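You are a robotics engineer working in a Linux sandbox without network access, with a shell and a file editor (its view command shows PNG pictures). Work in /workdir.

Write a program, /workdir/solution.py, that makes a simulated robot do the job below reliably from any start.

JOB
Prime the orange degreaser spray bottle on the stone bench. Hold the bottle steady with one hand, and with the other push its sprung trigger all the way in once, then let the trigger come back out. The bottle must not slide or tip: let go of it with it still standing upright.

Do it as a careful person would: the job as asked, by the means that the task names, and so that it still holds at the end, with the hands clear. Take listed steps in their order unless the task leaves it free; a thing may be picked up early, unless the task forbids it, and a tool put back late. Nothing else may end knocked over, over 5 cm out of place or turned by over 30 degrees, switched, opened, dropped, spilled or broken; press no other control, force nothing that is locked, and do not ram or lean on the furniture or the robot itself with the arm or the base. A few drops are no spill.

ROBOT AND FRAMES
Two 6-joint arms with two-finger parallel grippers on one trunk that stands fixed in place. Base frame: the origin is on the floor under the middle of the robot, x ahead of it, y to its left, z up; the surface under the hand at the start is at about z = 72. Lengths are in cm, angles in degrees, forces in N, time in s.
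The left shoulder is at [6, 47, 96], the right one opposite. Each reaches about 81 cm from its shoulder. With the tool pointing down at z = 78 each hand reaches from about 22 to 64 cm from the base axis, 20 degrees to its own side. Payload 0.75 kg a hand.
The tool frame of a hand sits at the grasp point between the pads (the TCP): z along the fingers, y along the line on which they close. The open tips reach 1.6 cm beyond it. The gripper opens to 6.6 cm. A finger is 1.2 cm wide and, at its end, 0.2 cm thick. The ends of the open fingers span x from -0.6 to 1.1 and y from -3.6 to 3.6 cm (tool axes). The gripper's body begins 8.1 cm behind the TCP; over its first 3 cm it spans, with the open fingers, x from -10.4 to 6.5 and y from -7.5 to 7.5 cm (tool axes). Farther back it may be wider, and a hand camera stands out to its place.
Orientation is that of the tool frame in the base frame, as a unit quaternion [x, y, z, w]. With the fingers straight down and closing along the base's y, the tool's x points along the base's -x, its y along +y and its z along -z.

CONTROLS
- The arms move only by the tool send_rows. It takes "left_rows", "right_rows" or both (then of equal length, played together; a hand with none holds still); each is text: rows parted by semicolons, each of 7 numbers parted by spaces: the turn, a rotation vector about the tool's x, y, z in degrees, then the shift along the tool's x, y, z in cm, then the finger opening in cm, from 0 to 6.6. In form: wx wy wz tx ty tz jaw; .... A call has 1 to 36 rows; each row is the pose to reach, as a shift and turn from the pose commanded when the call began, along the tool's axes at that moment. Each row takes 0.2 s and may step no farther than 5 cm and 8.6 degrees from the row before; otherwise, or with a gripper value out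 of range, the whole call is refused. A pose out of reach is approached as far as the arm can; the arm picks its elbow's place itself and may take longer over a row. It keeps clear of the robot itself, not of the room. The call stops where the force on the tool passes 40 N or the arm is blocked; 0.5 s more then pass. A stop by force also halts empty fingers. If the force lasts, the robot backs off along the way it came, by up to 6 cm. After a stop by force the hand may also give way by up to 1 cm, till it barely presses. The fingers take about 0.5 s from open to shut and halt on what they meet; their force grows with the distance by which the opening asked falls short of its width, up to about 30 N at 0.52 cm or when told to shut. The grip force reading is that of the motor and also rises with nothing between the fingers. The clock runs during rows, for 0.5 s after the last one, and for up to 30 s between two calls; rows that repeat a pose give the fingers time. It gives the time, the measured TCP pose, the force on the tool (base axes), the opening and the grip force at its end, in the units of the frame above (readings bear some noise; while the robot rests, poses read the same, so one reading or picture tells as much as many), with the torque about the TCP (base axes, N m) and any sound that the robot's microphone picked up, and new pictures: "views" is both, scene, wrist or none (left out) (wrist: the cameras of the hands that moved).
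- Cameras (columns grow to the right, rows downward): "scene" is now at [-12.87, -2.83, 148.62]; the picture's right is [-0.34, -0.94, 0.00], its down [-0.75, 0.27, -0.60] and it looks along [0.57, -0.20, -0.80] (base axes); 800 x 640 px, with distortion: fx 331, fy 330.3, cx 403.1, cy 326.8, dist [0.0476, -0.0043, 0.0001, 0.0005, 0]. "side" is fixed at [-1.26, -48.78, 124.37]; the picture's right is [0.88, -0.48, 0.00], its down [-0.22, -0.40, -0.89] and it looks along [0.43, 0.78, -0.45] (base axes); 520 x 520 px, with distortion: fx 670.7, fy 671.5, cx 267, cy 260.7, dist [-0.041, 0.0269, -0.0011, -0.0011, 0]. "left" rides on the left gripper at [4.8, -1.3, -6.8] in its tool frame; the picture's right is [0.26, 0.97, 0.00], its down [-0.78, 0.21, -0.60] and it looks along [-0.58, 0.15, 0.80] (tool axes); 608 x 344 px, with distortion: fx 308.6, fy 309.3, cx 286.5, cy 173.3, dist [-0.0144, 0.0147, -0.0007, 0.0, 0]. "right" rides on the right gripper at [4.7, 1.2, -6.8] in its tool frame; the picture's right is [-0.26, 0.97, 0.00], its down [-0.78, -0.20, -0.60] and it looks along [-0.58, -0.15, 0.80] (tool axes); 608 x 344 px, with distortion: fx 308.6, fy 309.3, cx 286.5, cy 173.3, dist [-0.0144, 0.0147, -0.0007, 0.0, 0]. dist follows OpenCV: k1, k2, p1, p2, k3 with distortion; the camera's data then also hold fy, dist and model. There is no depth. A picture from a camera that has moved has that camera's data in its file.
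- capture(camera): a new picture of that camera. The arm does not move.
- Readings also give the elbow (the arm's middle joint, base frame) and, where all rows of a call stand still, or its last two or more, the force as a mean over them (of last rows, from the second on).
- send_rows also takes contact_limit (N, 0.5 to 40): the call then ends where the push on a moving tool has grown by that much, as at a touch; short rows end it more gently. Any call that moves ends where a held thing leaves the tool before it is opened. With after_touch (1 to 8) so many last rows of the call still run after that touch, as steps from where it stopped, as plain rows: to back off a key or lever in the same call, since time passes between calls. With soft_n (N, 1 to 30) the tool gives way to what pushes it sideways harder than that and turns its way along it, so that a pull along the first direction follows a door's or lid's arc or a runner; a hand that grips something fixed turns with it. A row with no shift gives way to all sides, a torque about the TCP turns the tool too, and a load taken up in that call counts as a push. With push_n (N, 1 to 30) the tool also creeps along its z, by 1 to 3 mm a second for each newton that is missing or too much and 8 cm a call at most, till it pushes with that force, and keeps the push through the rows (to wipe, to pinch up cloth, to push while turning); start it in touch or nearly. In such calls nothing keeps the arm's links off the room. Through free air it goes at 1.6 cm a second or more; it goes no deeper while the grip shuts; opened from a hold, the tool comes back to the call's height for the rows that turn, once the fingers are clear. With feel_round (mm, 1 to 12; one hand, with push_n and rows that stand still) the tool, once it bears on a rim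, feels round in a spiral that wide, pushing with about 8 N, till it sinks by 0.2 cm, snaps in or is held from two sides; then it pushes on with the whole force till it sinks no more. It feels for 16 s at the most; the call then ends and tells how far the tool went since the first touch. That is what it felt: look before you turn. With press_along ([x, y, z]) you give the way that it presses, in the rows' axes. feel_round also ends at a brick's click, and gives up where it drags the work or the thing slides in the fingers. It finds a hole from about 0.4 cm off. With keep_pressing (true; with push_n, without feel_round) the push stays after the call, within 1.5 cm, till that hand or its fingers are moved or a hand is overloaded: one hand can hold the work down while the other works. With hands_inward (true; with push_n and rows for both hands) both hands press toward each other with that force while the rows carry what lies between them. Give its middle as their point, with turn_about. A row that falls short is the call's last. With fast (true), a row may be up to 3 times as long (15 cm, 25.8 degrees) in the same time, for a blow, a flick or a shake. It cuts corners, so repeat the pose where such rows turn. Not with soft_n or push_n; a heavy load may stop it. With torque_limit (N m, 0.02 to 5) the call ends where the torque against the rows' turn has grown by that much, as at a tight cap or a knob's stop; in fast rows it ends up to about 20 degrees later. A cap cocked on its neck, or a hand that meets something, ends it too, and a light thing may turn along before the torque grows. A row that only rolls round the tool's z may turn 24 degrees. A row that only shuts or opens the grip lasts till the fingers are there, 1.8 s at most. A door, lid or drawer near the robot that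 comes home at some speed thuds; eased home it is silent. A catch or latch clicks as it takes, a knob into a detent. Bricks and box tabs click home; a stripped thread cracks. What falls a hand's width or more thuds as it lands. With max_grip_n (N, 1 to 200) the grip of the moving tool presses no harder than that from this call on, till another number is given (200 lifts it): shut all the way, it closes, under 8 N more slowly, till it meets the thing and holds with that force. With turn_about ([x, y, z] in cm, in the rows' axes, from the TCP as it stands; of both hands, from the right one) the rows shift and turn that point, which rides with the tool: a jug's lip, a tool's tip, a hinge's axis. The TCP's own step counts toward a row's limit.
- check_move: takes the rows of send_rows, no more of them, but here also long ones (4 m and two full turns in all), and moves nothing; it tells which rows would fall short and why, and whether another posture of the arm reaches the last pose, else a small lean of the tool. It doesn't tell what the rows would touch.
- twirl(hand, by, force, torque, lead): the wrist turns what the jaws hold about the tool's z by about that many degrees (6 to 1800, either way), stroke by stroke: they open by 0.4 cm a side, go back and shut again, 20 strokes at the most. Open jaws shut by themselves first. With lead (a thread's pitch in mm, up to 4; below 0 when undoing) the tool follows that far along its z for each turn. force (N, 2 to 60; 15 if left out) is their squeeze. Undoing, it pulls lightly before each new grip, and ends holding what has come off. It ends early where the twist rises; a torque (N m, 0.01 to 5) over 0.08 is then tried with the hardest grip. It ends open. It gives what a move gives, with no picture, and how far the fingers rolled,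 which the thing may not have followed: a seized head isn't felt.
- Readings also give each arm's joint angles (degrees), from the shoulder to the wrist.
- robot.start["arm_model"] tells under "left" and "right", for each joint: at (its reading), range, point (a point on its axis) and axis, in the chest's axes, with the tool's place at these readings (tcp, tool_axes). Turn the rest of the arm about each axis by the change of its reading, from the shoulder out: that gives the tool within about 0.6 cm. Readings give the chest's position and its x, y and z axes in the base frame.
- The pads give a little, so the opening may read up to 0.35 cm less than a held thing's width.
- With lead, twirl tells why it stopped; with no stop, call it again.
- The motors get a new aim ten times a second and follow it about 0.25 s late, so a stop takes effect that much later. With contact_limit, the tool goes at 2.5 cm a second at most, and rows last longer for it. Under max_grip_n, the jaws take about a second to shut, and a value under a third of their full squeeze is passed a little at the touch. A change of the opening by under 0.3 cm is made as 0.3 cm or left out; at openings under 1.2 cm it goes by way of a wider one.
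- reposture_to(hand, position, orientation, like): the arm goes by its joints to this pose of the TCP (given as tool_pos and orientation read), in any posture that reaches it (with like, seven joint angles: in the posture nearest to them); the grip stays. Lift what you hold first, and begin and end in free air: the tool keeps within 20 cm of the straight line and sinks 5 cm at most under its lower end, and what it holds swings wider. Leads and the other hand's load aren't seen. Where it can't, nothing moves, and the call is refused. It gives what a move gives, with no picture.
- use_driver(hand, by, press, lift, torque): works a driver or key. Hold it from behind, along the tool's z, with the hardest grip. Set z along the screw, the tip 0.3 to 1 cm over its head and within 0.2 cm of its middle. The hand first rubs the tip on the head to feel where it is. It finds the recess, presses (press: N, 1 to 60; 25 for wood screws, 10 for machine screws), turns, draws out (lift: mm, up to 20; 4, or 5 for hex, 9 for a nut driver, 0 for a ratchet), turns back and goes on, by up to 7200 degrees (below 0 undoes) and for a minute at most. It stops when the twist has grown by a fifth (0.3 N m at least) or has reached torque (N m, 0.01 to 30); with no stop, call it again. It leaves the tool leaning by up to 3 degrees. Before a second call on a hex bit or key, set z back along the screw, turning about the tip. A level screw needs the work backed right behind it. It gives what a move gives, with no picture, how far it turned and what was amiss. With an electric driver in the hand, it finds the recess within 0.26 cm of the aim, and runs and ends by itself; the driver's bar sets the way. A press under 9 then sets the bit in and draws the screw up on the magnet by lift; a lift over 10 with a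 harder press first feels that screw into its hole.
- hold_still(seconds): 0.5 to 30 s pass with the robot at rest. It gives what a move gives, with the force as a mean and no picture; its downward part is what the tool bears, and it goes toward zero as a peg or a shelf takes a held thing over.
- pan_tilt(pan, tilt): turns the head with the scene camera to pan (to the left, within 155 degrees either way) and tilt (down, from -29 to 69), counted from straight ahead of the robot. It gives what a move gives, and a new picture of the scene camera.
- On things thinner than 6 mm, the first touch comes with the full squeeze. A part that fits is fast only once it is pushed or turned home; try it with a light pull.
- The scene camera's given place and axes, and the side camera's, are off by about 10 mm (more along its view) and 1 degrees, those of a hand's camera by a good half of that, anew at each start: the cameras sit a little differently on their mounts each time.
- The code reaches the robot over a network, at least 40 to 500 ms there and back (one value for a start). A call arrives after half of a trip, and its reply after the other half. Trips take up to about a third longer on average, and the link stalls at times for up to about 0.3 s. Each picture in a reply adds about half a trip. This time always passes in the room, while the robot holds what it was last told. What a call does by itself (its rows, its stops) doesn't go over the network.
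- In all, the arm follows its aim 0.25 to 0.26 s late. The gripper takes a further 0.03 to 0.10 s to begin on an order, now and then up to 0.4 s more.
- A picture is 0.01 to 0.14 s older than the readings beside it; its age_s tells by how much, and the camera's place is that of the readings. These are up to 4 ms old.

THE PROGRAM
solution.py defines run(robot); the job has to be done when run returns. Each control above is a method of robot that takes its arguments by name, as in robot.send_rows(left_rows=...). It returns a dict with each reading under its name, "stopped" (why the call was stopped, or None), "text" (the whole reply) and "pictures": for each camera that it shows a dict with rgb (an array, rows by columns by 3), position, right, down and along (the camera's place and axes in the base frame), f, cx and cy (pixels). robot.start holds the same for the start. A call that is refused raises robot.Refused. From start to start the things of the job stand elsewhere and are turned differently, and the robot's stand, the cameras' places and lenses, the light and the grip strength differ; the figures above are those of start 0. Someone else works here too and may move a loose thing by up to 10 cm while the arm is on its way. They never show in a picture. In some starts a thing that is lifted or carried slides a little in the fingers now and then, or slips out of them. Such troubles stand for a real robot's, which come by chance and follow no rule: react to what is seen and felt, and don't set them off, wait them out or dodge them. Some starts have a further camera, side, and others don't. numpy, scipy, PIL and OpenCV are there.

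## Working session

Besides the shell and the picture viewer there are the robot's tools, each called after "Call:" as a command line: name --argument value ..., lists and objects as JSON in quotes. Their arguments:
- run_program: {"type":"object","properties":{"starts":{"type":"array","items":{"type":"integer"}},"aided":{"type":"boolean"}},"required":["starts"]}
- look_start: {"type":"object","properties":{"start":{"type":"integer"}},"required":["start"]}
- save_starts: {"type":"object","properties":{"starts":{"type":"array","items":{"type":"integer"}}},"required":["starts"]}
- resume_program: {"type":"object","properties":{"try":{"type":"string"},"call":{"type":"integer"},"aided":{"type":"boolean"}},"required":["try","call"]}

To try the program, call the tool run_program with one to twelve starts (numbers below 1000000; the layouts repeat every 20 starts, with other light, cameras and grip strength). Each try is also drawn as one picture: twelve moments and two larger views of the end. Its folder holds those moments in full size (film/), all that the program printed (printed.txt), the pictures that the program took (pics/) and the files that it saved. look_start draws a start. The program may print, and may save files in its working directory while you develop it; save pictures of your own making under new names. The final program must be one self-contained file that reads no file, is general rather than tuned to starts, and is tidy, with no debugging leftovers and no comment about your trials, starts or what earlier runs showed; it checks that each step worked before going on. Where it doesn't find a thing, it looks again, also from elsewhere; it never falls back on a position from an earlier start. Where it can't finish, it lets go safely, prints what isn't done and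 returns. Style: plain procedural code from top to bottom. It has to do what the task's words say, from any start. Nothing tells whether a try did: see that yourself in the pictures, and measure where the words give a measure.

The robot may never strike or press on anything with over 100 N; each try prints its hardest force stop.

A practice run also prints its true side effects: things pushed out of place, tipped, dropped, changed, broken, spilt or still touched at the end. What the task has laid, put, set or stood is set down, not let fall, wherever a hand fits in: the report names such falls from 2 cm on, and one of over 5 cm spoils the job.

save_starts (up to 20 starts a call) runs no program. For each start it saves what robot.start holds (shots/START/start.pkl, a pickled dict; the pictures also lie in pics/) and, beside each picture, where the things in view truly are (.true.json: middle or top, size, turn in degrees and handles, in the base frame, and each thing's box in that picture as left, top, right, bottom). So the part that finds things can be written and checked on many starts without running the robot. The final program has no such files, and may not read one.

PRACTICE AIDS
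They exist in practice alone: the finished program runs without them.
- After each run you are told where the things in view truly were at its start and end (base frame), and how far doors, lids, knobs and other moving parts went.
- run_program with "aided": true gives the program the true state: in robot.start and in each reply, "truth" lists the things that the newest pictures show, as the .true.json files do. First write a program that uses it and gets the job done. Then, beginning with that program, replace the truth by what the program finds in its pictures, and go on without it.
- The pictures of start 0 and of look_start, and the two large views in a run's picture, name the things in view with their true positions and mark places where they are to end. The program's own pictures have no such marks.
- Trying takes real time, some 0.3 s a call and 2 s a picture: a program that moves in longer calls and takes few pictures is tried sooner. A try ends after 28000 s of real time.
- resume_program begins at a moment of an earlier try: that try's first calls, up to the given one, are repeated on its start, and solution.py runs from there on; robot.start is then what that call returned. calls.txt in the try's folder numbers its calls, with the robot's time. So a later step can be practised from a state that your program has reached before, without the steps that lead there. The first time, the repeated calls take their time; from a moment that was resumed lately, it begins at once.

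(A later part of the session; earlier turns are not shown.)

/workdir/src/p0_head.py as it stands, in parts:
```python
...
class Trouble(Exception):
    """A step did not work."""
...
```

```bash
cd /workdir && cat src/p2_vision.py src/p3_arms.py
```

```text
# ---------------------------------------------------------------- pictures

def prepare(picture):
    """The picture without distortion, with a map of how orange each pixel is and one of the usable pixels."""
    lens = np.array([[picture["f"], 0, picture["cx"]], [0, picture.get("fy", picture["f"]), picture["cy"]], [0, 0, 1]])
    height, width = picture["rgb"].shape[:2]
    mx, my = cv2.initUndistortRectifyMap(lens, np.array(picture.get("dist", np.zeros(5)), float), None, lens,
                                         (width, height), cv2.CV_32FC1)
    rgb = cv2.remap(picture["rgb"], mx, my, cv2.INTER_CUBIC, borderMode=cv2.BORDER_REPLICATE)
    rgb = cv2.GaussianBlur(rgb.astype(np.float32), (0, 0), 0.7)
    pixels = rgb[::4, ::4].reshape(-1, 3) + 1
    pixels = pixels[pixels.sum(1) >= 0.8 * np.median(pixels.sum(1))]
    cast = np.clip(3 * np.median(pixels / pixels.sum(1, keepdims=True), axis=0), 0.85, 1.15)
    r, g, b = cv2.split(rgb / cast.astype(np.float32))
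    chroma, hue = (r - b) / (np.minimum(r + b, 200) + 30), (g - b) / np.maximum(r - b, 1)
    axes = nearest_rotation(np.column_stack([picture["right"], picture["down"], picture["along"]]))
    return dict(lens=lens, rgb=rgb, camera=frame(axes, picture["position"]),
                orange=np.clip((chroma - 0.09) / 0.16, 0, 1) * np.clip((hue - 0.1) / 0.12, 0, 1),
                usable=((mx > 1) & (mx < width - 2) & (my > 1) & (my < height - 2)).astype(np.uint8))


def project(view, points):
    return points[..., :2] / points[..., 2:] * np.diag(view["lens"])[:2] + view["lens"][:2, 2]


def sample(image, pixels):
    return cv2.remap(image, pixels[..., 0].astype(np.float32), pixels[..., 1].astype(np.float32), cv2.INTER_LINEAR)


def across(pixels, normals, reach):
    """Lines of half-pixel steps across an edge; they run one pixel beyond the reach."""
    return pixels[:, None] + np.arange(-reach - 1, reach + 1.01, 0.5)[None, :, None] * normals[:, None]


def peaks(score, reach):
    """Offset and height of each line's highest score; the height is 0 where that lies at an end."""
    top = score.argmax(1)
    k, line = np.clip(top, 1, score.shape[1] - 2), np.arange(len(top))
    a, b, c = score[line, k - 1], score[line, k], score[line, k + 1]
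    return k / 2 - reach + 0.25 * (a - c) / np.minimum(a - 2 * b + c, -1e-6) * (k == top), b * (k == top)


def slopes(view, pose, points, normals, centre):
    """How far each outline point moves along its normal in the picture as the pose is nudged."""
    seen, focal = carry(pose, points), np.diag(view["lens"])[:2]
    g = np.column_stack([normals * focal / seen[:, 2:], -(normals * focal * seen[:, :2]).sum(1) / seen[:, 2] ** 2])
    g = g @ pose[:3, :3]
    return np.hstack([g, np.cross(points - centre, g)])


def robust_step(slope, offset, weight, reach, away, spread):
    """The step that best explains the edge offsets, for a pose that is already away from its prior."""
    stiffness, step = 1 / np.square(spread), np.zeros(len(spread))
    for k in range(6):
        w = weight / (1 + ((offset - slope @ step) / max(reach * 0.6 ** (k + 1), 0.7)) ** 2) / 4
        step = np.linalg.solve(slope.T @ (slope * w[:, None]) + np.diag(stiffness),
                               slope.T @ (w * offset) - stiffness * away)
    return step


# ---------------------------------------------------------------- a hand camera's place, from its own fingers

# Outline of the open +y finger as its hand's camera sees it, in the tool frame.
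FINGER = np.array([(1.35, 4.816, -1.5), (0.747, 3.507, 1.507), (0.747, 3.305, 1.507),
                   (-0.222, 3.292, 1.487), (-1.671, 3.695, -2.5)])
TIP = np.array([0.26, 0, 1.5])


def finger_outline(view, mount):
    """Points on the edges of the open fingers, their pixels and their outward normals."""
    points, ahead = [], []
    for side, (k, count) in itertools.product((1, -1), ((0, 22), (2, 10), (3, 22))):
        a, b = FINGER[k:k + 2] * [1, side, 1]
        points.append(a + np.linspace(0.1, 0.9, count)[:, None] * (b - a))
        ahead.append(points[-1] + 0.01 * side * (b - a))
    points = np.vstack(points)
    pixels = project(view, carry(mount, points))
    along = project(view, carry(mount, np.vstack(ahead))) - pixels
    return points, pixels, np.column_stack([-along[:, 1], along[:, 0]]) / norm(along, axis=1)[:, None]


def fit_mount(views, nominal):
    """The tool's pose in its camera's frame, and the share of the fingers' edges that bear it out."""
    points, _, normals = finger_outline(views[0], nominal)
    level = cv2.GaussianBlur(np.mean([np.log(v["rgb"].mean(2) + 20) for v in views], axis=0), (0, 0), 1.5)
    sideways = np.arange(-1.5, 1.51, 0.1)
    grid = np.array(list(itertools.product(sideways, sideways, np.arange(-2.2, 2.21, 0.2))))
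    pixels = np.clip(project(views[0], carry(nominal, points) + grid[:, None]), 4, np.array(level.shape[::-1]) - 5)
    contrast = np.clip(sample(level, pixels + 3 * normals) - sample(level, pixels - 3 * normals), -0.2, 0.5)
    mount, centre = shift(*grid[contrast.mean(1).argmax()]) @ nominal, inv(nominal)[:3, 3]
    for reach in (10, 8, 6, 4, 3, 2, 2):
        points, pixels, normals = finger_outline(views[0], mount)
        lines = across(pixels, normals, reach)
        offset, weight = [], []
        for view in views:
            grey = sample(view["rgb"], lines).mean(2)
            at, rise = peaks(grey[:, 4:] - grey[:, :-4], reach)
            offset.append(at)
            weight.append(np.minimum(rise / 30, 1) * (rise > 8) * sample(view["usable"], lines).all(1))
        slope = np.tile(slopes(views[0], mount, points, normals, centre), (len(views), 1))
        mount = nudge(mount, robust_step(slope, np.hstack(offset), np.hstack(weight), reach,
                                         difference(nominal, mount, centre), [0.7] * 3 + [0.012] * 3), centre)
    return mount, ((np.array(weight) > 0) & (np.abs(offset) < 1)).any(0).mean()


def hide_fingers(view, mount, jaw):
    hidden = np.zeros_like(view["usable"])
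    for side in (1, -1):
        corners = project(view, carry(mount, (FINGER - [0, (OPEN - jaw) / 2, 0]) * [1, side, 1]))
        corners[[0, 4]] += 7 * (corners[[0, 4]] - corners[[1, 3]])
        cv2.fillConvexPoly(hidden, np.round(corners).astype(np.int32), 1)
    view["usable"] *= 1 - cv2.dilate(hidden, np.ones((7, 7), np.uint8))


# ---------------------------------------------------------------- the bottle in a picture

def outline(view, parts, pose, spacing):
    """Visible points of the parts' outlines: place, pixel, outward normal, part, and +1, -1 or 0
    for orange inside, orange outside or none."""
    rows = []
    for k, (corners, colour, _) in enumerate(parts):
        seen = carry(pose, corners)
        if seen[:, 2].min() < 1:
            continue
        pixels = project(view, seen)
        a = cv2.convexHull(pixels.astype(np.float32), returnPoints=False).ravel()
        b = np.roll(a, -1)
        edge = pixels[b] - pixels[a]
        length = norm(edge, axis=1) + 1e-9
        run = np.arange(spacing / 2, length.sum(), spacing)
        j = np.searchsorted(np.cumsum(length), run)
        f = 1 - (np.cumsum(length)[j] - run) / length[j]
        f = (f / (f + (1 - f) * seen[b[j], 2] / seen[a[j], 2]))[:, None]
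        rows.append(np.column_stack([corners[a[j]] * (1 - f) + corners[b[j]] * f, edge[j, 1] / length[j],
                                     -edge[j, 0] / length[j], np.full(len(j), k), np.full(len(j), colour)]))
    rows = np.vstack(rows + [np.zeros((0, 7))])
    pixels = project(view, carry(pose, rows[:, :3]))
    spot = np.clip(pixels, 0, np.array(view["usable"].shape[::-1]) - 1).astype(int)
    inside = view["usable"][spot[:, 1], spot[:, 0]] * (abs(spot - pixels).max(1) < 1) > 0
    rows, pixels = rows[inside], pixels[inside]
    # A ray that just misses the part tells whether the point is hidden, and what lies behind it.
    seen, eye = carry(pose, rows[:, :3]), inv(pose)[:3, 3]
    rays = (seen + np.insert(rows[:, 3:5], 2, 0, axis=1) * 0.7 * seen[:, 2:] / view["lens"][0, 0]) @ pose[:3, :3]
    nearest, behind = np.full(len(rows), np.inf), np.full(len(rows), -1)
    for k, (_, colour, planes) in enumerate(parts):
        rate = rays @ planes[:, :3].T
        depth = -(planes[:, :3] @ eye + planes[:, 3]) / np.where(abs(rate) < 1e-9, 1e-9, rate)
        enter, leave = np.where(rate < 0, depth, -np.inf).max(1), np.where(rate >= 0, depth, np.inf).min(1)
        hit = (enter < leave) & (leave > 0) & (enter < nearest) & (rows[:, 5] != k)
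        nearest[hit], behind[hit] = enter[hit], colour
    keep = (nearest > 0.995) & (behind != rows[:, 6])
    sign = np.where(rows[:, 6] == ORANGE, 1, np.where(behind == ORANGE, -1, 0))
    return rows[keep, :3], pixels[keep], rows[keep, 3:5], rows[keep, 5], sign[keep]


def find_edges(view, pixels, normals, sign, reach):
    """Offset of the best edge along each normal, and its weight, which is 0 where there is none."""
    lines, along = across(pixels, normals, reach), normals[:, None, ::-1] * [-1, 1]
    rgb = sum(sample(view["rgb"], lines + k * along) for k in (-1.2, 0, 1.2)) / 3
    orange, usable = sample(view["orange"], lines), sample(view["usable"], lines)
    strength = np.sqrt(norm(rgb[:, 3:-1] - rgb[:, 1:-3], axis=2) / 12)
    drop = np.sqrt(np.clip((orange[:, :-4] - orange[:, 4:]) * sign[:, None], 0, 1))
    plain = 0.8 * (1 - np.maximum(orange[:, :-4], orange[:, 4:]))
    score = strength * np.where(sign[:, None] != 0, drop, plain) * usable[:, :-4] * usable[:, 4:]
    offset, height = peaks(score * np.exp(-0.5 * np.linspace(-1.1, 1.1, score.shape[1]) ** 2), reach)
    return offset, np.minimum(height, 1.2) * (height > 0.4)


def fit_outline(view, pose, angle, spread, reaches, spacing=4.0):
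    """The bottle's pose in the camera's frame and its trigger's angle, drawn onto the edges from a guess that is
    good to the given spread, with the shares of the whole outline and of the trigger's that are found."""
    guess, guessed_angle = pose, angle
    for reach in reaches:
        points, pixels, normals, part, sign = outline(view, bottle_parts(angle), pose, spacing)
        if len(points) < 25:
            return dict(pose=pose, angle=angle, share=0.0, trigger_share=0.0)
        offset, weight = find_edges(view, pixels, normals, sign, reach)
        slope, on_trigger = slopes(view, pose, points, normals, CENTRE), part >= len(RIGID)
        slope = np.column_stack([slope, np.radians(slopes(view, pose, points, normals, PIVOT)[:, 4]) * on_trigger])
        step = robust_step(slope, offset, weight, reach, np.r_[difference(guess, pose, CENTRE), angle - guessed_angle], spread)
        pose, angle = nudge(pose, step, CENTRE), angle + step[6]
    found = (weight > 0) * np.exp(-0.5 * (offset - slope @ step) ** 2)
    return dict(pose=pose, angle=angle, share=found.mean(), trigger_share=found[on_trigger].sum() / max(on_trigger.sum(), 15))


def match_orange(view, pose, radius, scales):
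    """The pose, swung about the camera and moved nearer or farther, whose orange parts cover the most orange."""
    pad = radius // 2
    cover = cv2.resize((view["orange"] - 0.35) * view["usable"], None, fx=0.5, fy=0.5, interpolation=cv2.INTER_AREA)
    cover = cv2.copyMakeBorder(cover, *[2 * pad] * 4, cv2.BORDER_CONSTANT, value=0)
    best, found = 0, pose
    for scale in scales:
        moved = shift(*carry(pose, CENTRE) * (scale - 1)) @ pose
        mask = np.zeros(np.array(cover.shape) - 2 * pad, np.uint8)
        for corners, colour, _ in sorted(bottle_parts(), key=lambda part: -carry(moved, part[0])[:, 2].mean()):
            seen = carry(moved, corners)
            if seen[:, 2].min() > 1:
                hull = cv2.convexHull(np.round(8 * (project(view, seen) / 2 + pad)).astype(np.int32))
                cv2.fillConvexPoly(mask, hull, int(colour == ORANGE), shift=3)
        _, top, _, at = cv2.minMaxLoc(cv2.matchTemplate(cover, mask.astype(np.float32), cv2.TM_CCORR))
        if top > best and mask.any():
            middle = np.argwhere(mask).mean(0)[::-1] - pad
            a, b = [inv(view["lens"]) @ np.r_[2 * p, 1] for p in (middle, middle + at - pad)]
            best, found = top, frame(spin(np.cross(a / norm(a), b / norm(b))), [0, 0, 0]) @ moved
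    return found


def track(view, expected, first=False, trigger=None):
    """The best fit in a hand camera's picture: searched widely at a first look and nearby after it. The trigger
    is taken to be out, unless its last angle is given."""
    if first:
        expected = match_orange(view, expected, 140, (0.75, 0.87, 1, 1.13, 1.27))
        spread, angles = [2, 2, 2, 0.06, 0.06, 0.08, 0.01], [0]
    elif trigger is None:
        spread, angles = [0.5] * 3 + [0.015] * 3 + [0.01], [0]
    else:
        spread, angles = [0.3] * 3 + [0.008] * 3 + [10], trigger + np.array([-4, 0, 4, 8])
    return max((fit_outline(view, expected, angle, spread, reaches) for angle in angles
                for reaches in ((24, 18, 12, 8, 6, 4, 3, 2, 2), (10, 8, 6, 4, 3, 2, 2))), key=lambda fit: fit["share"])


def standing(x, y, yaw):
    return frame(spin([0, 0, np.radians(yaw)]), [x, y, BENCH_Z])


def upright(pose):
    """The bottle standing on the bench with its neck and heading as in the given pose."""
    x, y, _ = carry(pose, [0, 0, 16])
    return standing(x, y, np.degrees(np.arctan2(pose[1, 0], pose[0, 0])))


def search_scene(view):
    """The standing bottle's pose in the base frame from a head picture, and the share of its outline that is found."""
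    best = None, 0.0
    _, _, stats, middles = cv2.connectedComponentsWithStats(
        cv2.morphologyEx((view["orange"] > 0.6).astype(np.uint8), cv2.MORPH_CLOSE, np.ones((3, 3), np.uint8)))
    eye, blobs = view["camera"][:3, 3], []
    for area, middle in zip(stats[1:, cv2.CC_STAT_AREA], middles[1:]):
        ray = view["camera"][:3, :3] @ inv(view["lens"]) @ np.r_[middle, 1]
        x, y, _ = eye + ray * (BENCH_Z + 7 - eye[2]) / min(ray[2], -1e-3)
        if area > 80 and 15 < x < 70 and abs(y) < 45:
            blobs.append((area, x, y))
    for (_, x, y), yaw in itertools.product(sorted(blobs)[-2:], range(0, 360, 20)):
        pose = match_orange(view, inv(view["camera"]) @ standing(x, y, yaw), 20, [1])
        fit = fit_outline(view, pose, 0, [2, 2, 1, 0.015, 0.015, 0.2, 0.01], (5, 4, 3, 2, 2, 2), 2.0)
        if fit["share"] > best[1]:
            best = upright(view["camera"] @ fit["pose"]), fit["share"]
    return best


# ---------------------------------------------------------------- the arms

JOINTS = [0, 1, 3, 4, 5, 6]
# Degrees by which friction leaves each joint short of its aim, going down and going up.
LAG = np.array([[0.18, 1.0, 0.65, 0.45, 0.36, 0.25], [0.18, 0.87, 0.42, 0.39, 0.36, 0.3]])
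STIFFNESS = np.array([220, 290, 280, 80, 120, 40])  # N cm for each degree
NEAR_ENOUGH = np.array([0.07, 0.08, 0.1, 0.25, 0.18, 0.4])


def tool_pose(reply, hand):
    return frame(Rotation.from_quat(reply[hand + "_orientation"]).as_matrix(), reply[hand + "_tool_pos"])


def new_arm(start, hand):
    """What is known of an arm: its kinematics, its last command and its camera's place."""
    model, chest = start["arm_model"][hand], frame(np.array(start["chest axes"]).T, start["chest position"])
    axes = np.array(model["axis"])[JOINTS] @ chest[:3, :3].T
    arm = dict(hand=hand, zero=np.array(model["at"])[JOINTS], limits=np.array(model["range"])[JOINTS],
               points=carry(chest, np.array(model["point"])[JOINTS]), axes=axes / norm(axes, axis=1)[:, None],
               tool=chest @ frame(nearest_rotation(np.array(model["tool_axes"]).T), model["tcp"]),
               aim=tool_pose(start, hand), jaw=OPEN, trail=[])
    arm["mount"] = inv(prepare(start["pictures"][hand])["camera"]) @ arm["aim"]
    return arm


def forward(arm, angles):
    """The tool's pose, and a point and the axis of each joint."""
    pose, points, axes = np.eye(4), [], []
    for point, axis, angle in zip(arm["points"], arm["axes"], np.radians(angles - arm["zero"])):
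        points.append(carry(pose, point))
        axes.append(pose[:3, :3] @ axis)
        pose = nudge(pose, np.r_[0, 0, 0, axis * angle], point)
    return pose @ arm["tool"], np.array(points), np.array(axes)


def inverse(arm, goal, guess):
    """Joint angles near the guess that put the tool at the goal, or None."""
    angles = np.array(guess, float)
    for _ in range(40):
        pose, points, axes = forward(arm, angles)
        miss = np.r_[goal[:3, 3] - pose[:3, 3], 20 * cv2.Rodrigues(goal[:3, :3] @ pose[:3, :3].T)[0].ravel()]
        if abs(miss).max() < 0.003:
            return angles
        slope = np.vstack([np.cross(axes, pose[:3, 3] - points).T, 20 * axes.T])
        step = np.degrees(np.linalg.solve(slope.T @ slope + 0.3 * np.eye(6), slope.T @ miss))
        angles += step * min(1, 25 / abs(step).max())
    return None


def posture(arm, goal):
    """Joint angles for a pose, with the elbow up and the wrist bent forward, or None."""
    wrist = carry(goal, carry(inv(arm["tool"]), arm["points"][4]))
    if norm(wrist - arm["points"][1]) > 60:
        return None
    for roll in (0, 90, -90):
        angles = inverse(arm, goal, [arm["zero"][0], 0, 80, roll, 50, 0])
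        if angles is not None:
            if np.sin(np.radians(angles[4])) < 0:
                angles[3:] = angles[3] + 180, -angles[4], angles[5] + 180
            angles = (angles + 180) % 360 - 180
            if (angles > arm["limits"][:, 0]).all() and (angles < arm["limits"][:, 1]).all():
                return angles
    return None


def angles_at(bot, arm, pose):
    angles = inverse(arm, pose, np.array(bot["now"][arm["hand"] + "_joint angles"])[JOINTS])
    if angles is None:
        raise Trouble(f"the {arm['hand']} arm cannot reach where it has to go")
    return angles


def here(bot, arm):
    return tool_pose(bot["now"], arm["hand"])


def play(bot, paths, views="none", **options):
    """Move the hands named in paths through their poses, together, in one call."""
    for hand, poses in paths.items():
        steps = [difference(bot[hand]["aim"], pose, np.zeros(3)) for pose in poses]
        options[hand + "_rows"] = "; ".join(
            " ".join(f"{x:.3f}" for x in (*np.degrees(step[3:]), *step[:3], bot[hand]["jaw"])) for step in steps)
    reply = bot["now"] = bot["robot"].send_rows(views=views, **options)
    hitch = reply["stopped"] or ("out of reach" if "out of reach" in reply["text"] else None)
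    for hand, poses in paths.items():
        bot[hand]["aim"] = tool_pose(reply, hand) if hitch else poses[-1]
    if hitch:
        raise Trouble(f"a move of the {' and '.join(paths)} hand fell short: {hitch}")


def send(bot, arm, poses, **options):
    for first in range(0, len(poses), 36):
        play(bot, {arm["hand"]: poses[first:first + 36]}, **options)


def straight(start, goal, stride):
    distance, angle = gap(start, goal)
    count = int(max(distance / stride, angle / min(3 * stride, 7))) + 1
    return [between(start, goal, k / count) for k in range(1, count + 1)]


def swing(bot, arm, goal):
    """Move by the joints to the given angles."""
    start = angles_at(bot, arm, arm["aim"])
    for count in itertools.count(int(abs(goal - start).max() / 9) + 1):
        poses = [forward(arm, angles)[0] for angles in np.linspace(start, goal, count + 1)]
        if (np.max([gap(a, b) for a, b in zip(poses, poses[1:])], axis=0) < (3.0, 7.5)).all():
            return send(bot, arm, poses[1:])


def aim_for(bot, arm, goal):
    """The command that brings the tool's reading to the goal: beyond it by what each joint lags."""
    want, now, aim = (angles_at(bot, arm, pose) for pose in (goal, here(bot, arm), arm["aim"]))
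    way = np.sign(want - now) * (abs(want - now) > NEAR_ENOUGH)
    lead = np.clip((aim - now) * way, 0.7 * np.where(way < 0, LAG[0], LAG[1]), 2.5)
    return forward(arm, np.where(way != 0, want + way * lead, aim))[0]


def aim_to_bear(arm, angles, point, force, lag=0):
    """The command with which the soft arm, standing at these angles, bears with a force on a point of its tool."""
    pose, points, axes = forward(arm, angles)
    return forward(arm, angles + lag + np.cross(axes, carry(pose, point) - points) @ force / STIFFNESS)[0]


def settle(bot, arm, goal, stride=1.0):
    send(bot, arm, straight(arm["aim"], aim_for(bot, arm, goal), stride))


def relax(bot, arm):
    """Aim at where the tool is, so that it does not creep on."""
    send(bot, arm, straight(arm["aim"], here(bot, arm), 2.0))


def set_jaw(bot, arm, opening, force=200):
    arm["jaw"] = opening
    send(bot, arm, [arm["aim"]] * 8, max_grip_n=force)
    return bot["now"][arm["hand"] + "_gripper_width"]


def hand_picture(bot, arm):
    send(bot, arm, [arm["aim"]], views="wrist")
    return prepare(bot["now"]["pictures"][arm["hand"]])
```

```bash
cd /workdir && cat src/p4_plan.py src/p5_task.py; cat dev/build.sh dev/wrap.py
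```

```text
# ---------------------------------------------------------------- where the hands go

# Balls (x, y, z, radius) that wrap a gripper's body in its tool frame, and a finger whose pad is at y = 0.
BODY_BALLS = np.array([(0, 5, -9.5, 2.8), (0, -5, -9.5, 2.8), (0, 0, -10, 3.5), (0, 0, -14, 3.5),
                       (5, 0, -8.5, 2.8), (-7.5, 0, -9.5, 3.3)])
FINGER_BALLS = np.array([(0.2, 0.2, 0.9, 0.6), (0.1, 0.6, -1.2, 1.3), (0, 1, -4.5, 2)])
# Boxes (lowest and highest corner) to keep off: the robot's table, the bench with its tools, the engine behind it.
ROOM = np.array([[(-50, -80, 0), (17.5, 80, 83.5)], [(0, -100, 0), (100, 100, 75)], [(70, -100, 0), (130, 100, 108)]])
FRICTION = np.array([40, 270, 150, 30, 45, 10])  # N cm in each joint


def hand_axes(heading, pitch, camera_up):
    """Tool axes for fingers that point along a heading and down by a pitch, with level jaws."""
    heading, pitch = np.radians([heading, pitch])
    z = np.array([np.cos(heading) * np.cos(pitch), np.sin(heading) * np.cos(pitch), -np.sin(pitch)])
    y = np.array([np.sin(heading), -np.cos(heading), 0]) * (1 if camera_up else -1)
    return np.column_stack([np.cross(y, z), y, z])


def head_grip(heading, pitch, along):
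    """A way to grip the flat sides of the head, from behind or from the front: the hand's poses in the
    bottle's frame from its first look on, the width that it will hold, and a cost."""
    poses = [frame(hand_axes(heading, pitch + steeper, False), [along, 0, 20]) @ shift(*[x, 0, -z] - TIP)
             for steeper, x, z in ((8, 8, 14), (2, 4, 9.5), (0, 1.5, 6), (0, 0.3, 3), (0, 0, 0))]
    return dict(poses=poses, width=2 * HEAD_HALF, cost=0.3 * lack(pitch, 60, 40) + 0.1 * abs(along), point=TIP)


def neck_grip(heading):
    """A way to grip the round neck from behind and aside, under the head's tail."""
    poses = [frame(hand_axes(heading, 12, True), [0, 0, 15]) @ shift(*[x, 0, 0.9 - z] - TIP)
             for x, z in ((8, 16), (3.5, 10), (0.5, 6.5), (0, 3), (0, 0))]
    return dict(poses=poses, width=2.6, cost=0.5, point=TIP)


def all_grips():
    return ([head_grip(*way) for way in itertools.product((0, 180), (40, 50, 60, 70), (-1.5, 0, 1.5))]
            + [neck_grip(heading) for heading in (-50, -35, 35, 50)])


def trigger_push(side, slant, pitch):
    """A way to bring the tip of an open hand's front finger before the trigger. The hand comes from one
    side, turned toward the front by the slant, so that its other finger clears the neck."""
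    axes = hand_axes(-side * (90 + slant), pitch, True)
    finger = TIP + [0, np.sign(axes[0, 1]) * OPEN / 2, 0]
    ready = frame(axes, [5.1, side * (slant - 60) / 150, 16.6]) @ shift(*-finger)
    poses = [shift(ahead, 0, 0) @ ready @ shift(x, 0, -z)
             for ahead, x, z in ((0, 5, 15), (0, 2, 8), (0.2, 0.5, 4), (0.1, 0, 1.8), (0, 0, 0))]
    cost = lack(slant, 30, 12) + 0.4 * lack(-slant, -35, -60) + 0.3 * lack(-pitch, -15, -30)
    return dict(poses=poses, width=OPEN, cost=cost, point=finger)


def arm_balls(arm, angles, jaw):
    pose, points, _ = forward(arm, angles)
    balls = np.vstack([BODY_BALLS] + [(FINGER_BALLS + [0, jaw / 2, 0, 0]) * [1, side, 1, 1] for side in (1, -1)])
    forearm = np.insert(np.linspace(points[2], points[4], 7), 3, 3.5, axis=1)
    return np.vstack([np.column_stack([carry(pose, balls[:, :3]), balls[:, 3]]), forearm])


def apart(a, b):
    return (norm(a[:, None, :3] - b[:, :3], axis=2) - a[:, None, 3] - b[:, 3]).min()


def off_room(balls):
    outside = np.maximum(ROOM[:, 0] - balls[:, None, :3], balls[:, None, :3] - ROOM[:, 1]).clip(0)
    return (norm(outside, axis=2) - balls[:, None, 3]).min()


def false_force(arm, angles):
    """The most that joint friction adds to the force reading in a posture; it grows as the arm stretches."""
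    pose, points, axes = forward(arm, angles)
    share = inv(np.hstack([np.cross(axes, pose[:3, 3] - points), axes]))[:3] * FRICTION
    return norm(np.array(list(itertools.product((1, -1), repeat=6))) @ share.T, axis=1).max()


def lack(value, wanted, least):
    """A cost that is 0 from the wanted value up and 1 at the least one that will do."""
    return (max(wanted - value, 0) / (wanted - least)) ** 2


def rate(arm, bottle, way):
    """The way as this arm would take it, with its postures and their cost, or None if it is out of reach."""
    postures = [posture(arm, bottle @ way["poses"][0])]
    for pose in way["poses"][1:]:
        postures.append(None if postures[-1] is None else inverse(arm, bottle @ pose, postures[-1]))
    if postures[-1] is None:
        return None
    balls = [arm_balls(arm, angles, OPEN) for angles in postures[:-1]] + [arm_balls(arm, postures[-1], way["width"])]
    strain = max(lack(np.minimum(angles - arm["limits"][:, 0], arm["limits"][:, 1] - angles).min(), 20, 7)
                 + lack(angles[4], 35, 15) + lack(-false_force(arm, angles), -18, -26) + lack(off_room(b), 4.5, 2)
                 for angles, b in zip(postures, balls))
    return dict(way, arm=arm, postures=postures, balls=balls, cost=way["cost"] + strain)


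def rate_all(arms, bottle, ways):
    rated = (rate(arm, bottle, way) for arm in arms for way in ways)
    return [way for way in rated if way and way["cost"] < 8]


def make_plan(arms, bottle, grips):
    """The best of the rated grips together with a push by the other hand."""
    ways = [trigger_push(*way) for way in itertools.product((1, -1), (12, 20, 30, 40, 50, 60), (10, 20, 30))]
    least, plan = np.inf, None
    for grip, push in itertools.product(grips, rate_all(arms, bottle, ways)):
        if grip["arm"] is not push["arm"] and grip["cost"] + push["cost"] < least:
            room = min(apart(grip["balls"][-1], balls) for balls in push["balls"])
            cost = grip["cost"] + push["cost"] + lack(room, 3.5, 1.5)
            if room > 0.5 and cost < least:
                least, plan = cost, (grip, push)
    if plan is None:
        raise Trouble("the two hands cannot both reach the bottle")
    return plan
# ---------------------------------------------------------------- looking

def park(bot, arm):
    """Lift a hand above the bottle's height and take it out to its side."""
    side, rise = 1 if arm["hand"] == "left" else -1, max(101 - arm["aim"][2, 3], 0)
    raised = shift(0, 0.8 * side * rise, rise) @ arm["aim"]
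    aside = frame(raised[:3, :3], [28, 40 * side, 108])
    send(bot, arm, straight(arm["aim"], raised, 2) + straight(raised, aside, 3))
    arm["park"] = angles_at(bot, arm, aside)


def calibrate(bot, arm):
    """Find how the hand's camera sits, from its fingers against several backgrounds."""
    views, parked = [prepare(bot["robot"].start["pictures"][arm["hand"]])], arm["aim"]
    for ahead in (0, 6, 12):
        send(bot, arm, straight(arm["aim"], shift(ahead, 0, 0) @ parked, 2))
        views.append(hand_picture(bot, arm))
        mount, share = fit_mount(views, arm["mount"])
        if share > 0.6:
            arm["mount"] = mount
            return
    raise Trouble(f"the {arm['hand']} camera does not show its fingers clearly")


def find_bottle(bot):
    for pan, tilt in ((0, 58), (25, 55), (-25, 55), (0, 45)):
        bot["now"] = bot["robot"].pan_tilt(pan=pan, tilt=tilt)
        bottle, share = search_scene(prepare(bot["now"]["pictures"]["scene"]))
        if share > 0.65:
            return bottle
    raise Trouble("no standing bottle is to be seen")


def sight(bot, arm, first=False, trigger=None):
    """Renew the arm's estimate of the bottle's pose; returns the trigger's angle."""
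    for _ in range(2):
        view = hand_picture(bot, arm)
        hide_fingers(view, arm["mount"], bot["now"][arm["hand"] + "_gripper_width"])
        to_camera = arm["mount"] @ inv(here(bot, arm))
        fit = track(view, to_camera @ arm["bottle"], first, trigger)
        jump = difference(to_camera @ arm["bottle"], fit["pose"], CENTRE)
        clear = fit["share"] > 0.5 and (trigger is None or fit["trigger_share"] > 0.3)
        if clear and norm(jump[:3]) < (6.5 if first else 1.8) and norm(jump[3:]) < np.radians(15):
            arm["bottle"] = inv(to_camera) @ fit["pose"]
            return fit["angle"]
    raise Trouble(f"the {arm['hand']} camera does not show the bottle where it was")


# ---------------------------------------------------------------- coming and going

def come_in(bot, way, bottle, slack):
    """Lead a hand along its way by its camera, till it is at the end within a slack along the tool's axes."""
    arm = way["arm"]
    arm["bottle"] = bottle
    bot["busy"].append(arm)
    swing(bot, arm, way["postures"][0])
    sight(bot, arm, first=True)
    for pose, near in zip(way["poses"], (2.5, 0.9, 0.5, 0.3, slack)):
        for steps in itertools.count():
            excess = (abs(difference(arm["bottle"] @ pose, here(bot, arm), way["point"])[:3]) - near).max()
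            if excess < (0 if steps < 4 else 0.3):
                break
            if steps == 8:
                raise Trouble(f"the {arm['hand']} hand does not get to its place")
            arm["trail"].append(here(bot, arm))
            settle(bot, arm, arm["bottle"] @ pose)
            sight(bot, arm)
    relax(bot, arm)


def withdraw(bot):
    """Open the hands and take them back the way they came, the last one first."""
    while bot["busy"]:
        arm = bot["busy"].pop()
        if arm["jaw"] < OPEN:
            relax(bot, arm)
            if max(set_jaw(bot, arm, OPEN), set_jaw(bot, arm, OPEN)) < OPEN - 0.5:
                raise Trouble(f"the {arm['hand']} hand does not open")
        while arm["trail"]:
            pose = arm["trail"].pop()
            if gap(here(bot, arm), pose)[0] > 1:
                with contextlib.suppress(Trouble):
                    settle(bot, arm, pose)
        swing(bot, arm, arm["park"])


def take_hold(bot, grip, bottle):
    """Grip the bottle, gently at first, and keep it down; returns where the hand has found it standing."""
    arm = grip["arm"]
    come_in(bot, grip, bottle, [0.3, 0.15, 0.3])
    sight(bot, arm)
    for force in (5, 200):
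        if abs(set_jaw(bot, arm, 0, force) - grip["width"]) > 0.4:
            raise Trouble("the fingers have not closed on the bottle as they should")
    angles = angles_at(bot, arm, here(bot, arm))
    send(bot, arm, straight(arm["aim"], aim_to_bear(arm, angles, TIP, [0, 0, -PRESS_DOWN]), 0.4))
    sight(bot, arm)
    grip["balls"] = [arm_balls(arm, angles, grip["width"])]
    return upright(arm["bottle"])


# ---------------------------------------------------------------- the stroke

def new_stroke(bot, holder, push):
    """The state of the pushing finger's straight way into the trigger, and of the hand that holds against it."""
    pusher = push["arm"]
    start, inward = here(bot, pusher), -pusher["bottle"][:3, 0]
    travel = angles_at(bot, pusher, shift(*1.5 * inward) @ start) - angles_at(bot, pusher, start)
    return dict(holder=holder, pusher=pusher, finger=push["point"], line=carry(push["poses"][-1], push["point"]),
                start=start, inward=inward, lag=np.clip(travel / 0.5, -1, 1) * LAG.mean(0), rest=here(bot, holder),
                depth=0.0, force=0.0, trim=np.zeros(3), brace=np.zeros(3))


def advance(bot, stroke, step):
    """Move the finger in or out by a step while the holder bears against it. What the finger falls short
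    adds to its force in the next step, and what the holder yields adds to its brace."""
    holder, pusher, inward, goal = stroke["holder"], stroke["pusher"], stroke["inward"], stroke["depth"] + step
    push = aim_to_bear(pusher, angles_at(bot, pusher, shift(*goal * inward + stroke["trim"]) @ stroke["start"]),
                       stroke["finger"], stroke["force"] * (inward + [0, 0, 0.2]), np.sign(step) * stroke["lag"])
    hold = aim_to_bear(holder, angles_at(bot, holder, stroke["rest"]),
                       TIP, stroke["brace"] - stroke["force"] * (0.7 * inward + [0, 0, 0.25]) - [0, 0, PRESS_DOWN])
    play(bot, {arm["hand"]: [between(arm["aim"], aim, 0.5), aim, aim] for arm, aim in ((pusher, push), (holder, hold))})
    stroke["depth"] = (carry(here(bot, pusher), stroke["finger"]) - carry(stroke["start"], stroke["finger"])) @ inward
    stroke["force"] = max(stroke["force"] + 7 * (goal - stroke["depth"]), 0)
    stroke["brace"] += 4 * (carry(stroke["rest"], TIP) - carry(here(bot, holder), TIP)) * [1, 1, 0]


def push_in(bot, stroke):
    """Push the trigger step by step till it is seen at its stop, or more force takes it no farther from nearly there."""
    pusher, angle, moved_at = stroke["pusher"], 0.0, (0.0, 0.0)
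    stood = pusher["bottle"]
    while stroke["depth"] < 3.2 and stroke["force"] < 18:
        advance(bot, stroke, 0.25 if angle < 16 else 0.15)
        before, angle = angle, sight(bot, pusher, trigger=angle)
        bot["pushed in"] |= angle > TRIGGER_TRAVEL - 3.5
        if angle > moved_at[0] + 0.7:
            moved_at = angle, stroke["force"]
        if min(before, angle) > TRIGGER_TRAVEL - 0.4 or (angle > TRIGGER_TRAVEL - 2.5 and stroke["force"] > moved_at[1] + 3):
            return
        yielded = difference(stood, pusher["bottle"], CENTRE)
        astray = (carry(inv(pusher["bottle"]) @ here(bot, pusher), stroke["finger"]) - stroke["line"])[1:]
        if norm(yielded[:3]) > 1 or norm(yielded[3:]) > np.radians(4):
            raise Trouble("the bottle gives way to the push")
        if abs(astray).max() > 1.1:
            raise Trouble("the finger is sliding off the trigger")
        stroke["trim"] -= 0.6 * pusher["bottle"][:3, 1:3] @ (astray - astray.clip([-0.12, -0.5], [0.12, 0.1]))
    raise Trouble("the trigger does not go all the way in")


def let_out(bot, stroke):
    """Draw the finger back off the trigger, while both hands ease off."""
    for _ in range(12):
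        for effort in ("force", "brace", "trim"):
            stroke[effort] *= 0.65
        with contextlib.suppress(Trouble):
            advance(bot, stroke, -0.35)
        if stroke["depth"] < -0.2:
            return


def work_trigger(bot, holder, push, bottle):
    come_in(bot, push, bottle, 0.2)
    stroke = new_stroke(bot, holder, push)
    try:
        push_in(bot, stroke)
        bot["to do"].remove("push the trigger all the way in")
    finally:
        let_out(bot, stroke)
    if sight(bot, push["arm"], trigger=2) > 2.5:
        raise Trouble("the trigger stays in")
    bot["to do"].remove("let it come back out")


# ---------------------------------------------------------------- the job

def prime(bot):
    """Hold, push and let go. After a hitch the hands back off and it begins anew, unless the trigger has been in."""
    arms = [bot[hand] for hand in HANDS]
    for arm in arms:
        park(bot, arm)
        calibrate(bot, arm)
    for tries_left in range(4, -1, -1):
        bottle = find_bottle(bot)
        try:
            grip, _ = make_plan(arms, bottle, rate_all(arms, bottle, all_grips()))
            held = take_hold(bot, grip, bottle)
            _, push = make_plan(arms, held, [grip])
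            work_trigger(bot, grip["arm"], push, held)
            return bottle
        except Trouble as trouble:
            if not tries_left or bot["pushed in"]:
                raise
            print(f"Beginning anew: {trouble}.")
        finally:
            withdraw(bot)


def run(robot):
    bot = {hand: new_arm(robot.start, hand) for hand in HANDS}
    bot.update({"robot": robot, "now": robot.start, "busy": [], "pushed in": False,
                "to do": ["push the trigger all the way in", "let it come back out", "see the bottle standing in its place"]})
    try:
        moved, turned = gap(prime(bot), find_bottle(bot))
        if moved > 1.5 or turned > 10:
            raise Trouble(f"the bottle has moved by {moved:.1f} cm and turned by {turned:.0f} degrees")
        print(f"Primed. The bottle stands upright, {moved:.1f} cm from where it stood.")
    except (Trouble, robot.Refused) as trouble:
        print(f"Stopped, as {trouble}. Not done: {'; '.join(bot['to do'])}.")
#!/bin/bash
cd /workdir
cat src/p*.py | sed 's/^def run(robot)/def _run(robot)/' > solution.py; cat dev/wrap.py >> solution.py; python -c "import ast;ast.parse(open('solution.py').read())"

# ======== development logging
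import pickle, traceback, sys
_LOG=[]; _SEEN=[]
class _Spy:
    def __init__(s,r): s._r=r; s.start=r.start; s.Refused=r.Refused
    def __getattr__(s,name):
        f=getattr(s._r,name)
        def call(**kw):
            st=[x.name for x in traceback.extract_stack()[:-1]]; st=st[st.index('_run')+1:] if '_run' in st else st[-3:]
            r=f(**kw)
            _LOG.append(('>'.join(x for x in st if x[0]!='_'),name,kw,{k:(v if k!='pictures' else {c:dict(p,rgb=cv2.imencode('.png',p['rgb'])[1]) for c,p in v.items()}) for k,v in r.items()}))
            return r
        return call
_track=track
def track(view,expected,first=False,trigger=None):
    f=_track(view,expected,first,trigger); arm=sys._getframe(1).f_locals['arm']
    _SEEN.append(dict(call=len(_LOG),hand=arm['hand'],pose=f['pose'],share=f['share'],expected=expected,mount=arm['mount'],extra=None if trigger is None else np.array([f['angle'],f['trigger_share']]),parts=bottle_parts(f['angle'])[len(RIGID):],first=first))
    return f
_advance=advance
def advance(bot,s,step):
    _advance(bot,s,step); _LOG[-1][3]['state']={k:np.array(s[k]) for k in ('depth','force','trim','brace')}
def run(robot):
    s=robot.start
    _LOG.append(('','start',{},{k:(v if k!='pictures' else {c:dict(p,rgb=cv2.imencode('.png',p['rgb'])[1]) for c,p in v.items()}) for k,v in s.items()}))
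    try: _run(_Spy(robot))
    except Exception: print(traceback.format_exc()[-900:])
    pickle.dump((_LOG,_SEEN),open('log.pkl','wb'))
```

```bash
cd /workdir && cat dev/sum.py && ls runs | tail -15 && cd dev && python sum.py 010
```

```text
from rep import *
for run in sys.argv[1:]:
  for path in sorted(glob.glob('/workdir/runs/'+run+'*'),key=lambda p:(p.split('_')[0],int(p.split('start')[-1]))):
    if not os.path.exists(path+'/log.pkl'): continue
    L,S=load(path); o=[path.split('/')[-1]]
    ph=[s['hand'] for s in S if s['extra'] is not None]
    if not ph: print(o,'no push'); continue
    h=ph[-1]; k=[x for x in HANDS if x!=h][0]
    tb=[(i,tru(x[3])) for i,x in enumerate(L) if tru(x[3])[0]]
    ij=[i for i,x in enumerate(L) if 'take_hold>set_jaw' in x[0]][-2]
    if tb:
        i0=max([i for i,x in enumerate(L) if 'find_bottle' in x[0] and i<ij]); c0=[b for i,(b,g) in tb if i<=i0][-1]
        d=[(norm(np.subtract(b['centre'],c0['centre'])[:2]),b['tilt'],abs((b['yaw']-c0['yaw']+180)%360-180)) for i,(b,g) in tb if i>=i0]
        o+=['move %.1f/%.1f tilt %d yaw %d'%(max(x[0] for x in d),d[-1][0],max(x[1] for x in d),max(x[2] for x in d))]
    F=lambda hand,key:max([norm(x[3][hand+'_wrist_force']) for x in L if key in x[0]]+[0])
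    o+=['w%.2f'%L[ij+1][3][k+'_gripper_width'],'F come %.0f,%.0f push %.0f,%.0f back %.0f'%(F(k,'come_in'),F(h,'come_in'),F(k,'push_in'),F(h,'push_in'),max(F(k,'withdraw'),F(h,'withdraw')))]
    J=lambda s:norm(difference(s['expected'],s['pose'],CENTRE)[:3])
    o+=['q %.2f %.2f jump %.1f %.1f'%(min(s['share'] for s in S if s['extra'] is None),min(s['share'] for s in S if s['extra'] is not None),max(J(s) for s in S if s['first']),max(J(s) for s in S if not s['first']))]
    P=[s for s in S if s['extra'] is not None]; tips=[]
    for s in P[:-1]:
        T=inv(s['pose'])@s['mount']; tips.append(carry(T,TIP+[0,np.sign(T[0,1])*3.3,0]))
    tips=np.array(tips); z=T[:3,2]
    o+=['slant %.0f'%np.degrees(np.arctan2(-z[0],abs(z[1]))),'y %.2f..%.2f z %.2f..%.2f'%((tips[:,1]*np.sign(z[1])).min(),(tips[:,1]*np.sign(z[1])).max(),tips[:,2].min(),tips[:,2].max()),'n',len(P),'tq %.2f'%min(s['extra'][1] for s in P)]
    o+=['ang',' '.join('%.1f'%s['extra'][0]+('/%.1f'%tru(L[s['call']-1][3])[1]['now'] if tru(L[s['call']-1][3])[1] else '') for s in P[-3:-1]),'f %.0f'%max(x[3]['state']['force'] for x in L if 'state' in x[3])]
    print(*o)
009_start7
009_start8
009_start9
010_start11
010_start12
010_start13
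010_start14
010_start15
010_start17
010_start18
010_start19
010_start4
010_start5
010_start7
010_start9
010_start4 move 0.2/0.1 tilt 0 yaw 1 w2.38 F come 15,15 push 24,16 back 18 q 0.78 0.77 jump 2.3 0.7 slant 40 y 0.17..0.32 z 16.36..16.58 n 15 tq 0.85 ang 20.2/20.0 20.2/20.0 f 12
010_start5 move 0.2/0.1 tilt 1 yaw 1 w2.38 F come 20,17 push 20,33 back 22 q 0.77 0.78 jump 2.4 0.6 slant 30 y 0.26..0.37 z 15.93..16.44 n 14 tq 0.78 ang 20.7/20.0 20.8/20.0 f 7
010_start7 move 0.1/0.1 tilt 0 yaw 1 w2.37 F come 21,17 push 20,23 back 21 q 0.80 0.77 jump 3.3 0.7 slant 29 y 0.18..0.26 z 16.06..16.52 n 14 tq 0.64 ang 21.0/20.0 21.2/20.0 f 9
010_start9 move 0.1/0.1 tilt 0 yaw 1 w2.38 F come 14,17 push 20,21 back 21 q 0.74 0.80 jump 2.6 0.4 slant 40 y 0.16..0.28 z 15.92..16.08 n 15 tq 0.74 ang 19.8/19.5 20.4/20.0 f 10
010_start11 move 0.1/0.1 tilt 0 yaw 2 w2.38 F come 15,19 push 28,25 back 21 q 0.79 0.75 jump 1.0 0.5 slant 20 y 0.30..0.41 z 16.38..16.66 n 14 tq 0.60 ang 19.7/19.4 20.3/20.0 f 10
010_start12 move 0.2/0.2 tilt 1 yaw 0 w2.77 F come 16,14 push 22,28 back 18 q 0.77 0.71 jump 3.3 0.7 slant 40 y 0.23..0.36 z 15.97..16.18 n 15 tq 0.54 ang 20.5/20.0 20.4/20.0 f 11
010_start13 move 0.3/0.2 tilt 1 yaw 1 w2.38 F come 16,18 push 16,37 back 21 q 0.72 0.78 jump 2.1 0.7 slant 30 y 0.10..0.19 z 15.78..16.08 n 13 tq 0.87 ang 20.2/19.2 21.0/20.0 f 6
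010_start14 move 0.1/0.0 tilt 0 yaw 0 w2.77 F come 13,16 push 20,31 back 19 q 0.75 0.67 jump 3.6 0.5 slant 29 y 0.14..0.33 z 16.11..16.36 n 14 tq 0.69 ang 20.2/19.8 20.4/20.0 f 8
010_start15 move 0.4/0.3 tilt 1 yaw 2 w2.36 F come 18,12 push 24,16 back 21 q 0.74 0.77 jump 4.4 1.2 slant 50 y 0.13..0.33 z 16.14..16.26 n 16 tq 0.85 ang 20.3/20.0 20.4/20.0 f 13
010_start17 move 0.1/0.1 tilt 0 yaw 0 w2.79 F come 21,14 push 27,24 back 21 q 0.72 0.73 jump 3.9 0.4 slant 39 y 0.19..0.27 z 16.06..16.31 n 14 tq 0.66 ang 19.7/18.7 21.0/20.0 f 10
010_start18 move 0.1/0.1 tilt 0 yaw 1 w2.75 F come 15,12 push 19,27 back 18 q 0.72 0.70 jump 1.5 0.4 slant 42 y 0.32..0.39 z 16.13..16.33 n 13 tq 0.75 ang 20.4/20.0 20.4/20.0 f 8
010_start19 move 0.2/0.2 tilt 1 yaw 1 w2.37 F come 14,16 push 19,21 back 18 q 0.75 0.83 jump 2.5 0.3 slant 49 y 0.19..0.30 z 16.35..16.41 n 16 tq 0.91 ang 19.9/19.6 20.3/20.0 f 12
```

```bash
cd /workdir && python - <<'EOF'
import re
p='src/p4_plan.py'; s=open(p).read()
s=s.replace("side * (slant - 60) / 150, 16.6])","side * (slant - 60) / 150, 16.8])")
open(p,'w').write(s)
p='src/p3_arms.py'; s=open(p).read()
s=s.replace('''    reply = bot["now"] = bot["robot"].send_rows(views=views, **options)
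''','''    try:
        reply = bot["now"] = bot["robot"].send_rows(views=views, **options)
    except bot["robot"].Refused as refusal:
        raise Trouble(f"a move was refused: {refusal}") from refusal
''')
open(p,'w').write(s)
EOF
bash dev/build.sh; tail -5 src/p4_plan.py | cat -A | tail -4; cat runs/010_start13/printed.txt; python dev/t11.py 010_start13 2>&1 | tail -3; cd dev; python t11.py 010_start13
```

```text
                least, plan = cost, (grip, push)$
    if plan is None:$
        raise Trouble("the two hands cannot both reach the bottle")$
    return plan$
Primed. The bottle stands upright, 0.2 cm from where it stood.
71 P 18 d-0.09 f0.0 0.0 0.1] H 10 br [ 0.6 -0.5 mv [-0.04 0.01 -0.02]
72 P 18 d-0.39 f0.0 0.0 0.0] H 10 br [ 0.5 -0.3 mv [-0.04 0.01 -0.02]
73 P 17 d-0.39 f0.0 0.0 0.0] H 9 br [ 0.5 -0.3 mv [-0.04 0.01 -0.02] tip [ 5.49 -0.10 16.23] q0.79 [ 0.27 0.92] -0.0 [ -0.1 -0.3 0.1] 0
/workdir/runs/010_start13
42 P 16 d0.34 f0.0 0.0 0.0] H 13 br [ 0.0 0.0 mv [ 0.00 0.00 0.00] tip [ 4.70 -0.15 16.08] q0.81 [ 0.35 0.94] -0.0 [ -0.0 -0.2 0.1] 1
44 P 15 d0.59 f0.0 0.0 0.0] H 11 br [ -0.0 0.0 mv [-0.01 0.00 0.00] tip [ 4.50 -0.19 15.98] q0.80 [ 0.44 0.93] -0.0 [ -0.0 -0.2 0.1] 1
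46 P 20 d0.58 f1.8 0.0 0.1] H 11 br [ 0.0 -0.0 mv [-0.04 0.02 0.00] tip [ 4.48 -0.13 15.92] q0.80 [ 0.46 0.93] -0.0 [ -0.0 -0.2 0.1] 1
48 P 22 d0.63 f3.2 0.0 0.2] H 10 br [ 0.3 -0.2 mv [-0.09 0.05 -0.01] tip [ 4.46 -0.13 15.92] q0.80 [ 0.42 0.95] -0.0 [ -0.0 -0.2 0.1] 1
50 P 23 d0.78 f3.9 0.0 0.3] H 10 br [ 0.7 -0.5 mv [-0.13 0.08 0.02] tip [ 4.36 -0.12 15.90] q0.80 [ 1.93 0.94] 1.4 [ -0.1 -0.2 0.1] 1
52 P 21 d0.90 f4.9 0.0 0.4] H 15 br [ 1.3 -0.8 mv [-0.16 0.08 0.02] tip [ 4.24 -0.13 15.86] q0.80 [ 3.75 0.92] 3.2 [ -0.1 -0.2 0.1] 1
54 P 18 d1.29 f3.9 0.0 0.6] H 14 br [ 1.9 -1.1 mv [-0.16 0.10 0.02] tip [ 3.87 -0.13 15.80] q0.80 [ 9.23 0.92] 8.6 [ -0.1 -0.2 0.1] 1
56 P 28 d1.41 f4.8 0.0 0.7] H 13 br [ 2.5 -1.6 mv [-0.16 0.14 0.02] tip [ 3.74 -0.12 15.80] q0.80 [11.10 0.88] 10.4 [ -0.1 -0.2 0.1] 0
58 P 23 d1.56 f5.5 0.0 0.9] H 13 br [ 3.0 -2.2 mv [-0.13 0.15 -0.01] tip [ 3.59 -0.12 15.78] q0.80 [13.47 0.88] 12.7 [ -0.1 -0.2 0.1] 0
60 P 31 d1.96 f4.4 0.1 1.1] H 16 br [ 3.4 -2.7 mv [-0.10 0.16 -0.01] tip [ 3.19 -0.12 15.78] q0.78 [19.47 0.87] 18.4 [ -0.1 -0.2 0.1] 0
62 P 32 d2.01 f5.1 0.1 1.3] H 16 br [ 3.7 -3.4 mv [-0.10 0.17 -0.01] tip [ 3.14 -0.11 15.79] q0.78 [20.21 0.90] 19.2 [ -0.1 -0.2 0.1] 0
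64 P 36 d2.07 f5.7 0.1 1.5] H 15 br [ 4.0 -4.1 mv [-0.10 0.20 -0.01] tip [ 3.08 -0.10 15.80] q0.78 [21.02 0.88] 20.0 [ -0.1 -0.1 0.1] 0
65 P 4 d1.72 f3.8 0.0 1.0] H 17 br [ 3.0 -3.5 mv [-0.12 0.20 -0.01]
66 P 10 d1.06 f4.6 0.0 0.6] H 14 br [ 2.4 -3.0 mv [-0.12 0.20 -0.02]
67 P 13 d0.69 f3.1 0.0 0.4] H 13 br [ 1.8 -2.5 mv [-0.08 0.12 -0.02]
68 P 16 d0.57 f0.4 0.0 0.3] H 12 br [ 1.3 -1.7 mv [-0.05 0.02 -0.02]
69 P 17 d0.45 f0.0 0.0 0.2] H 11 br [ 1.0 -1.1 mv [-0.04 0.01 -0.02]
70 P 11 d0.20 f0.0 0.0 0.1] H 9 br [ 0.7 -0.7 mv [-0.04 0.01 -0.02]
71 P 18 d-0.09 f0.0 0.0 0.1] H 10 br [ 0.6 -0.5 mv [-0.04 0.01 -0.02]
72 P 18 d-0.39 f0.0 0.0 0.0] H 10 br [ 0.5 -0.3 mv [-0.04 0.01 -0.02]
73 P 17 d-0.39 f0.0 0.0 0.0] H 9 br [ 0.5 -0.3 mv [-0.04 0.01 -0.02] tip [ 5.49 -0.10 16.23] q0.79 [ 0.27 0.92] -0.0 [ -0.1 -0.3 0.1] 0
```

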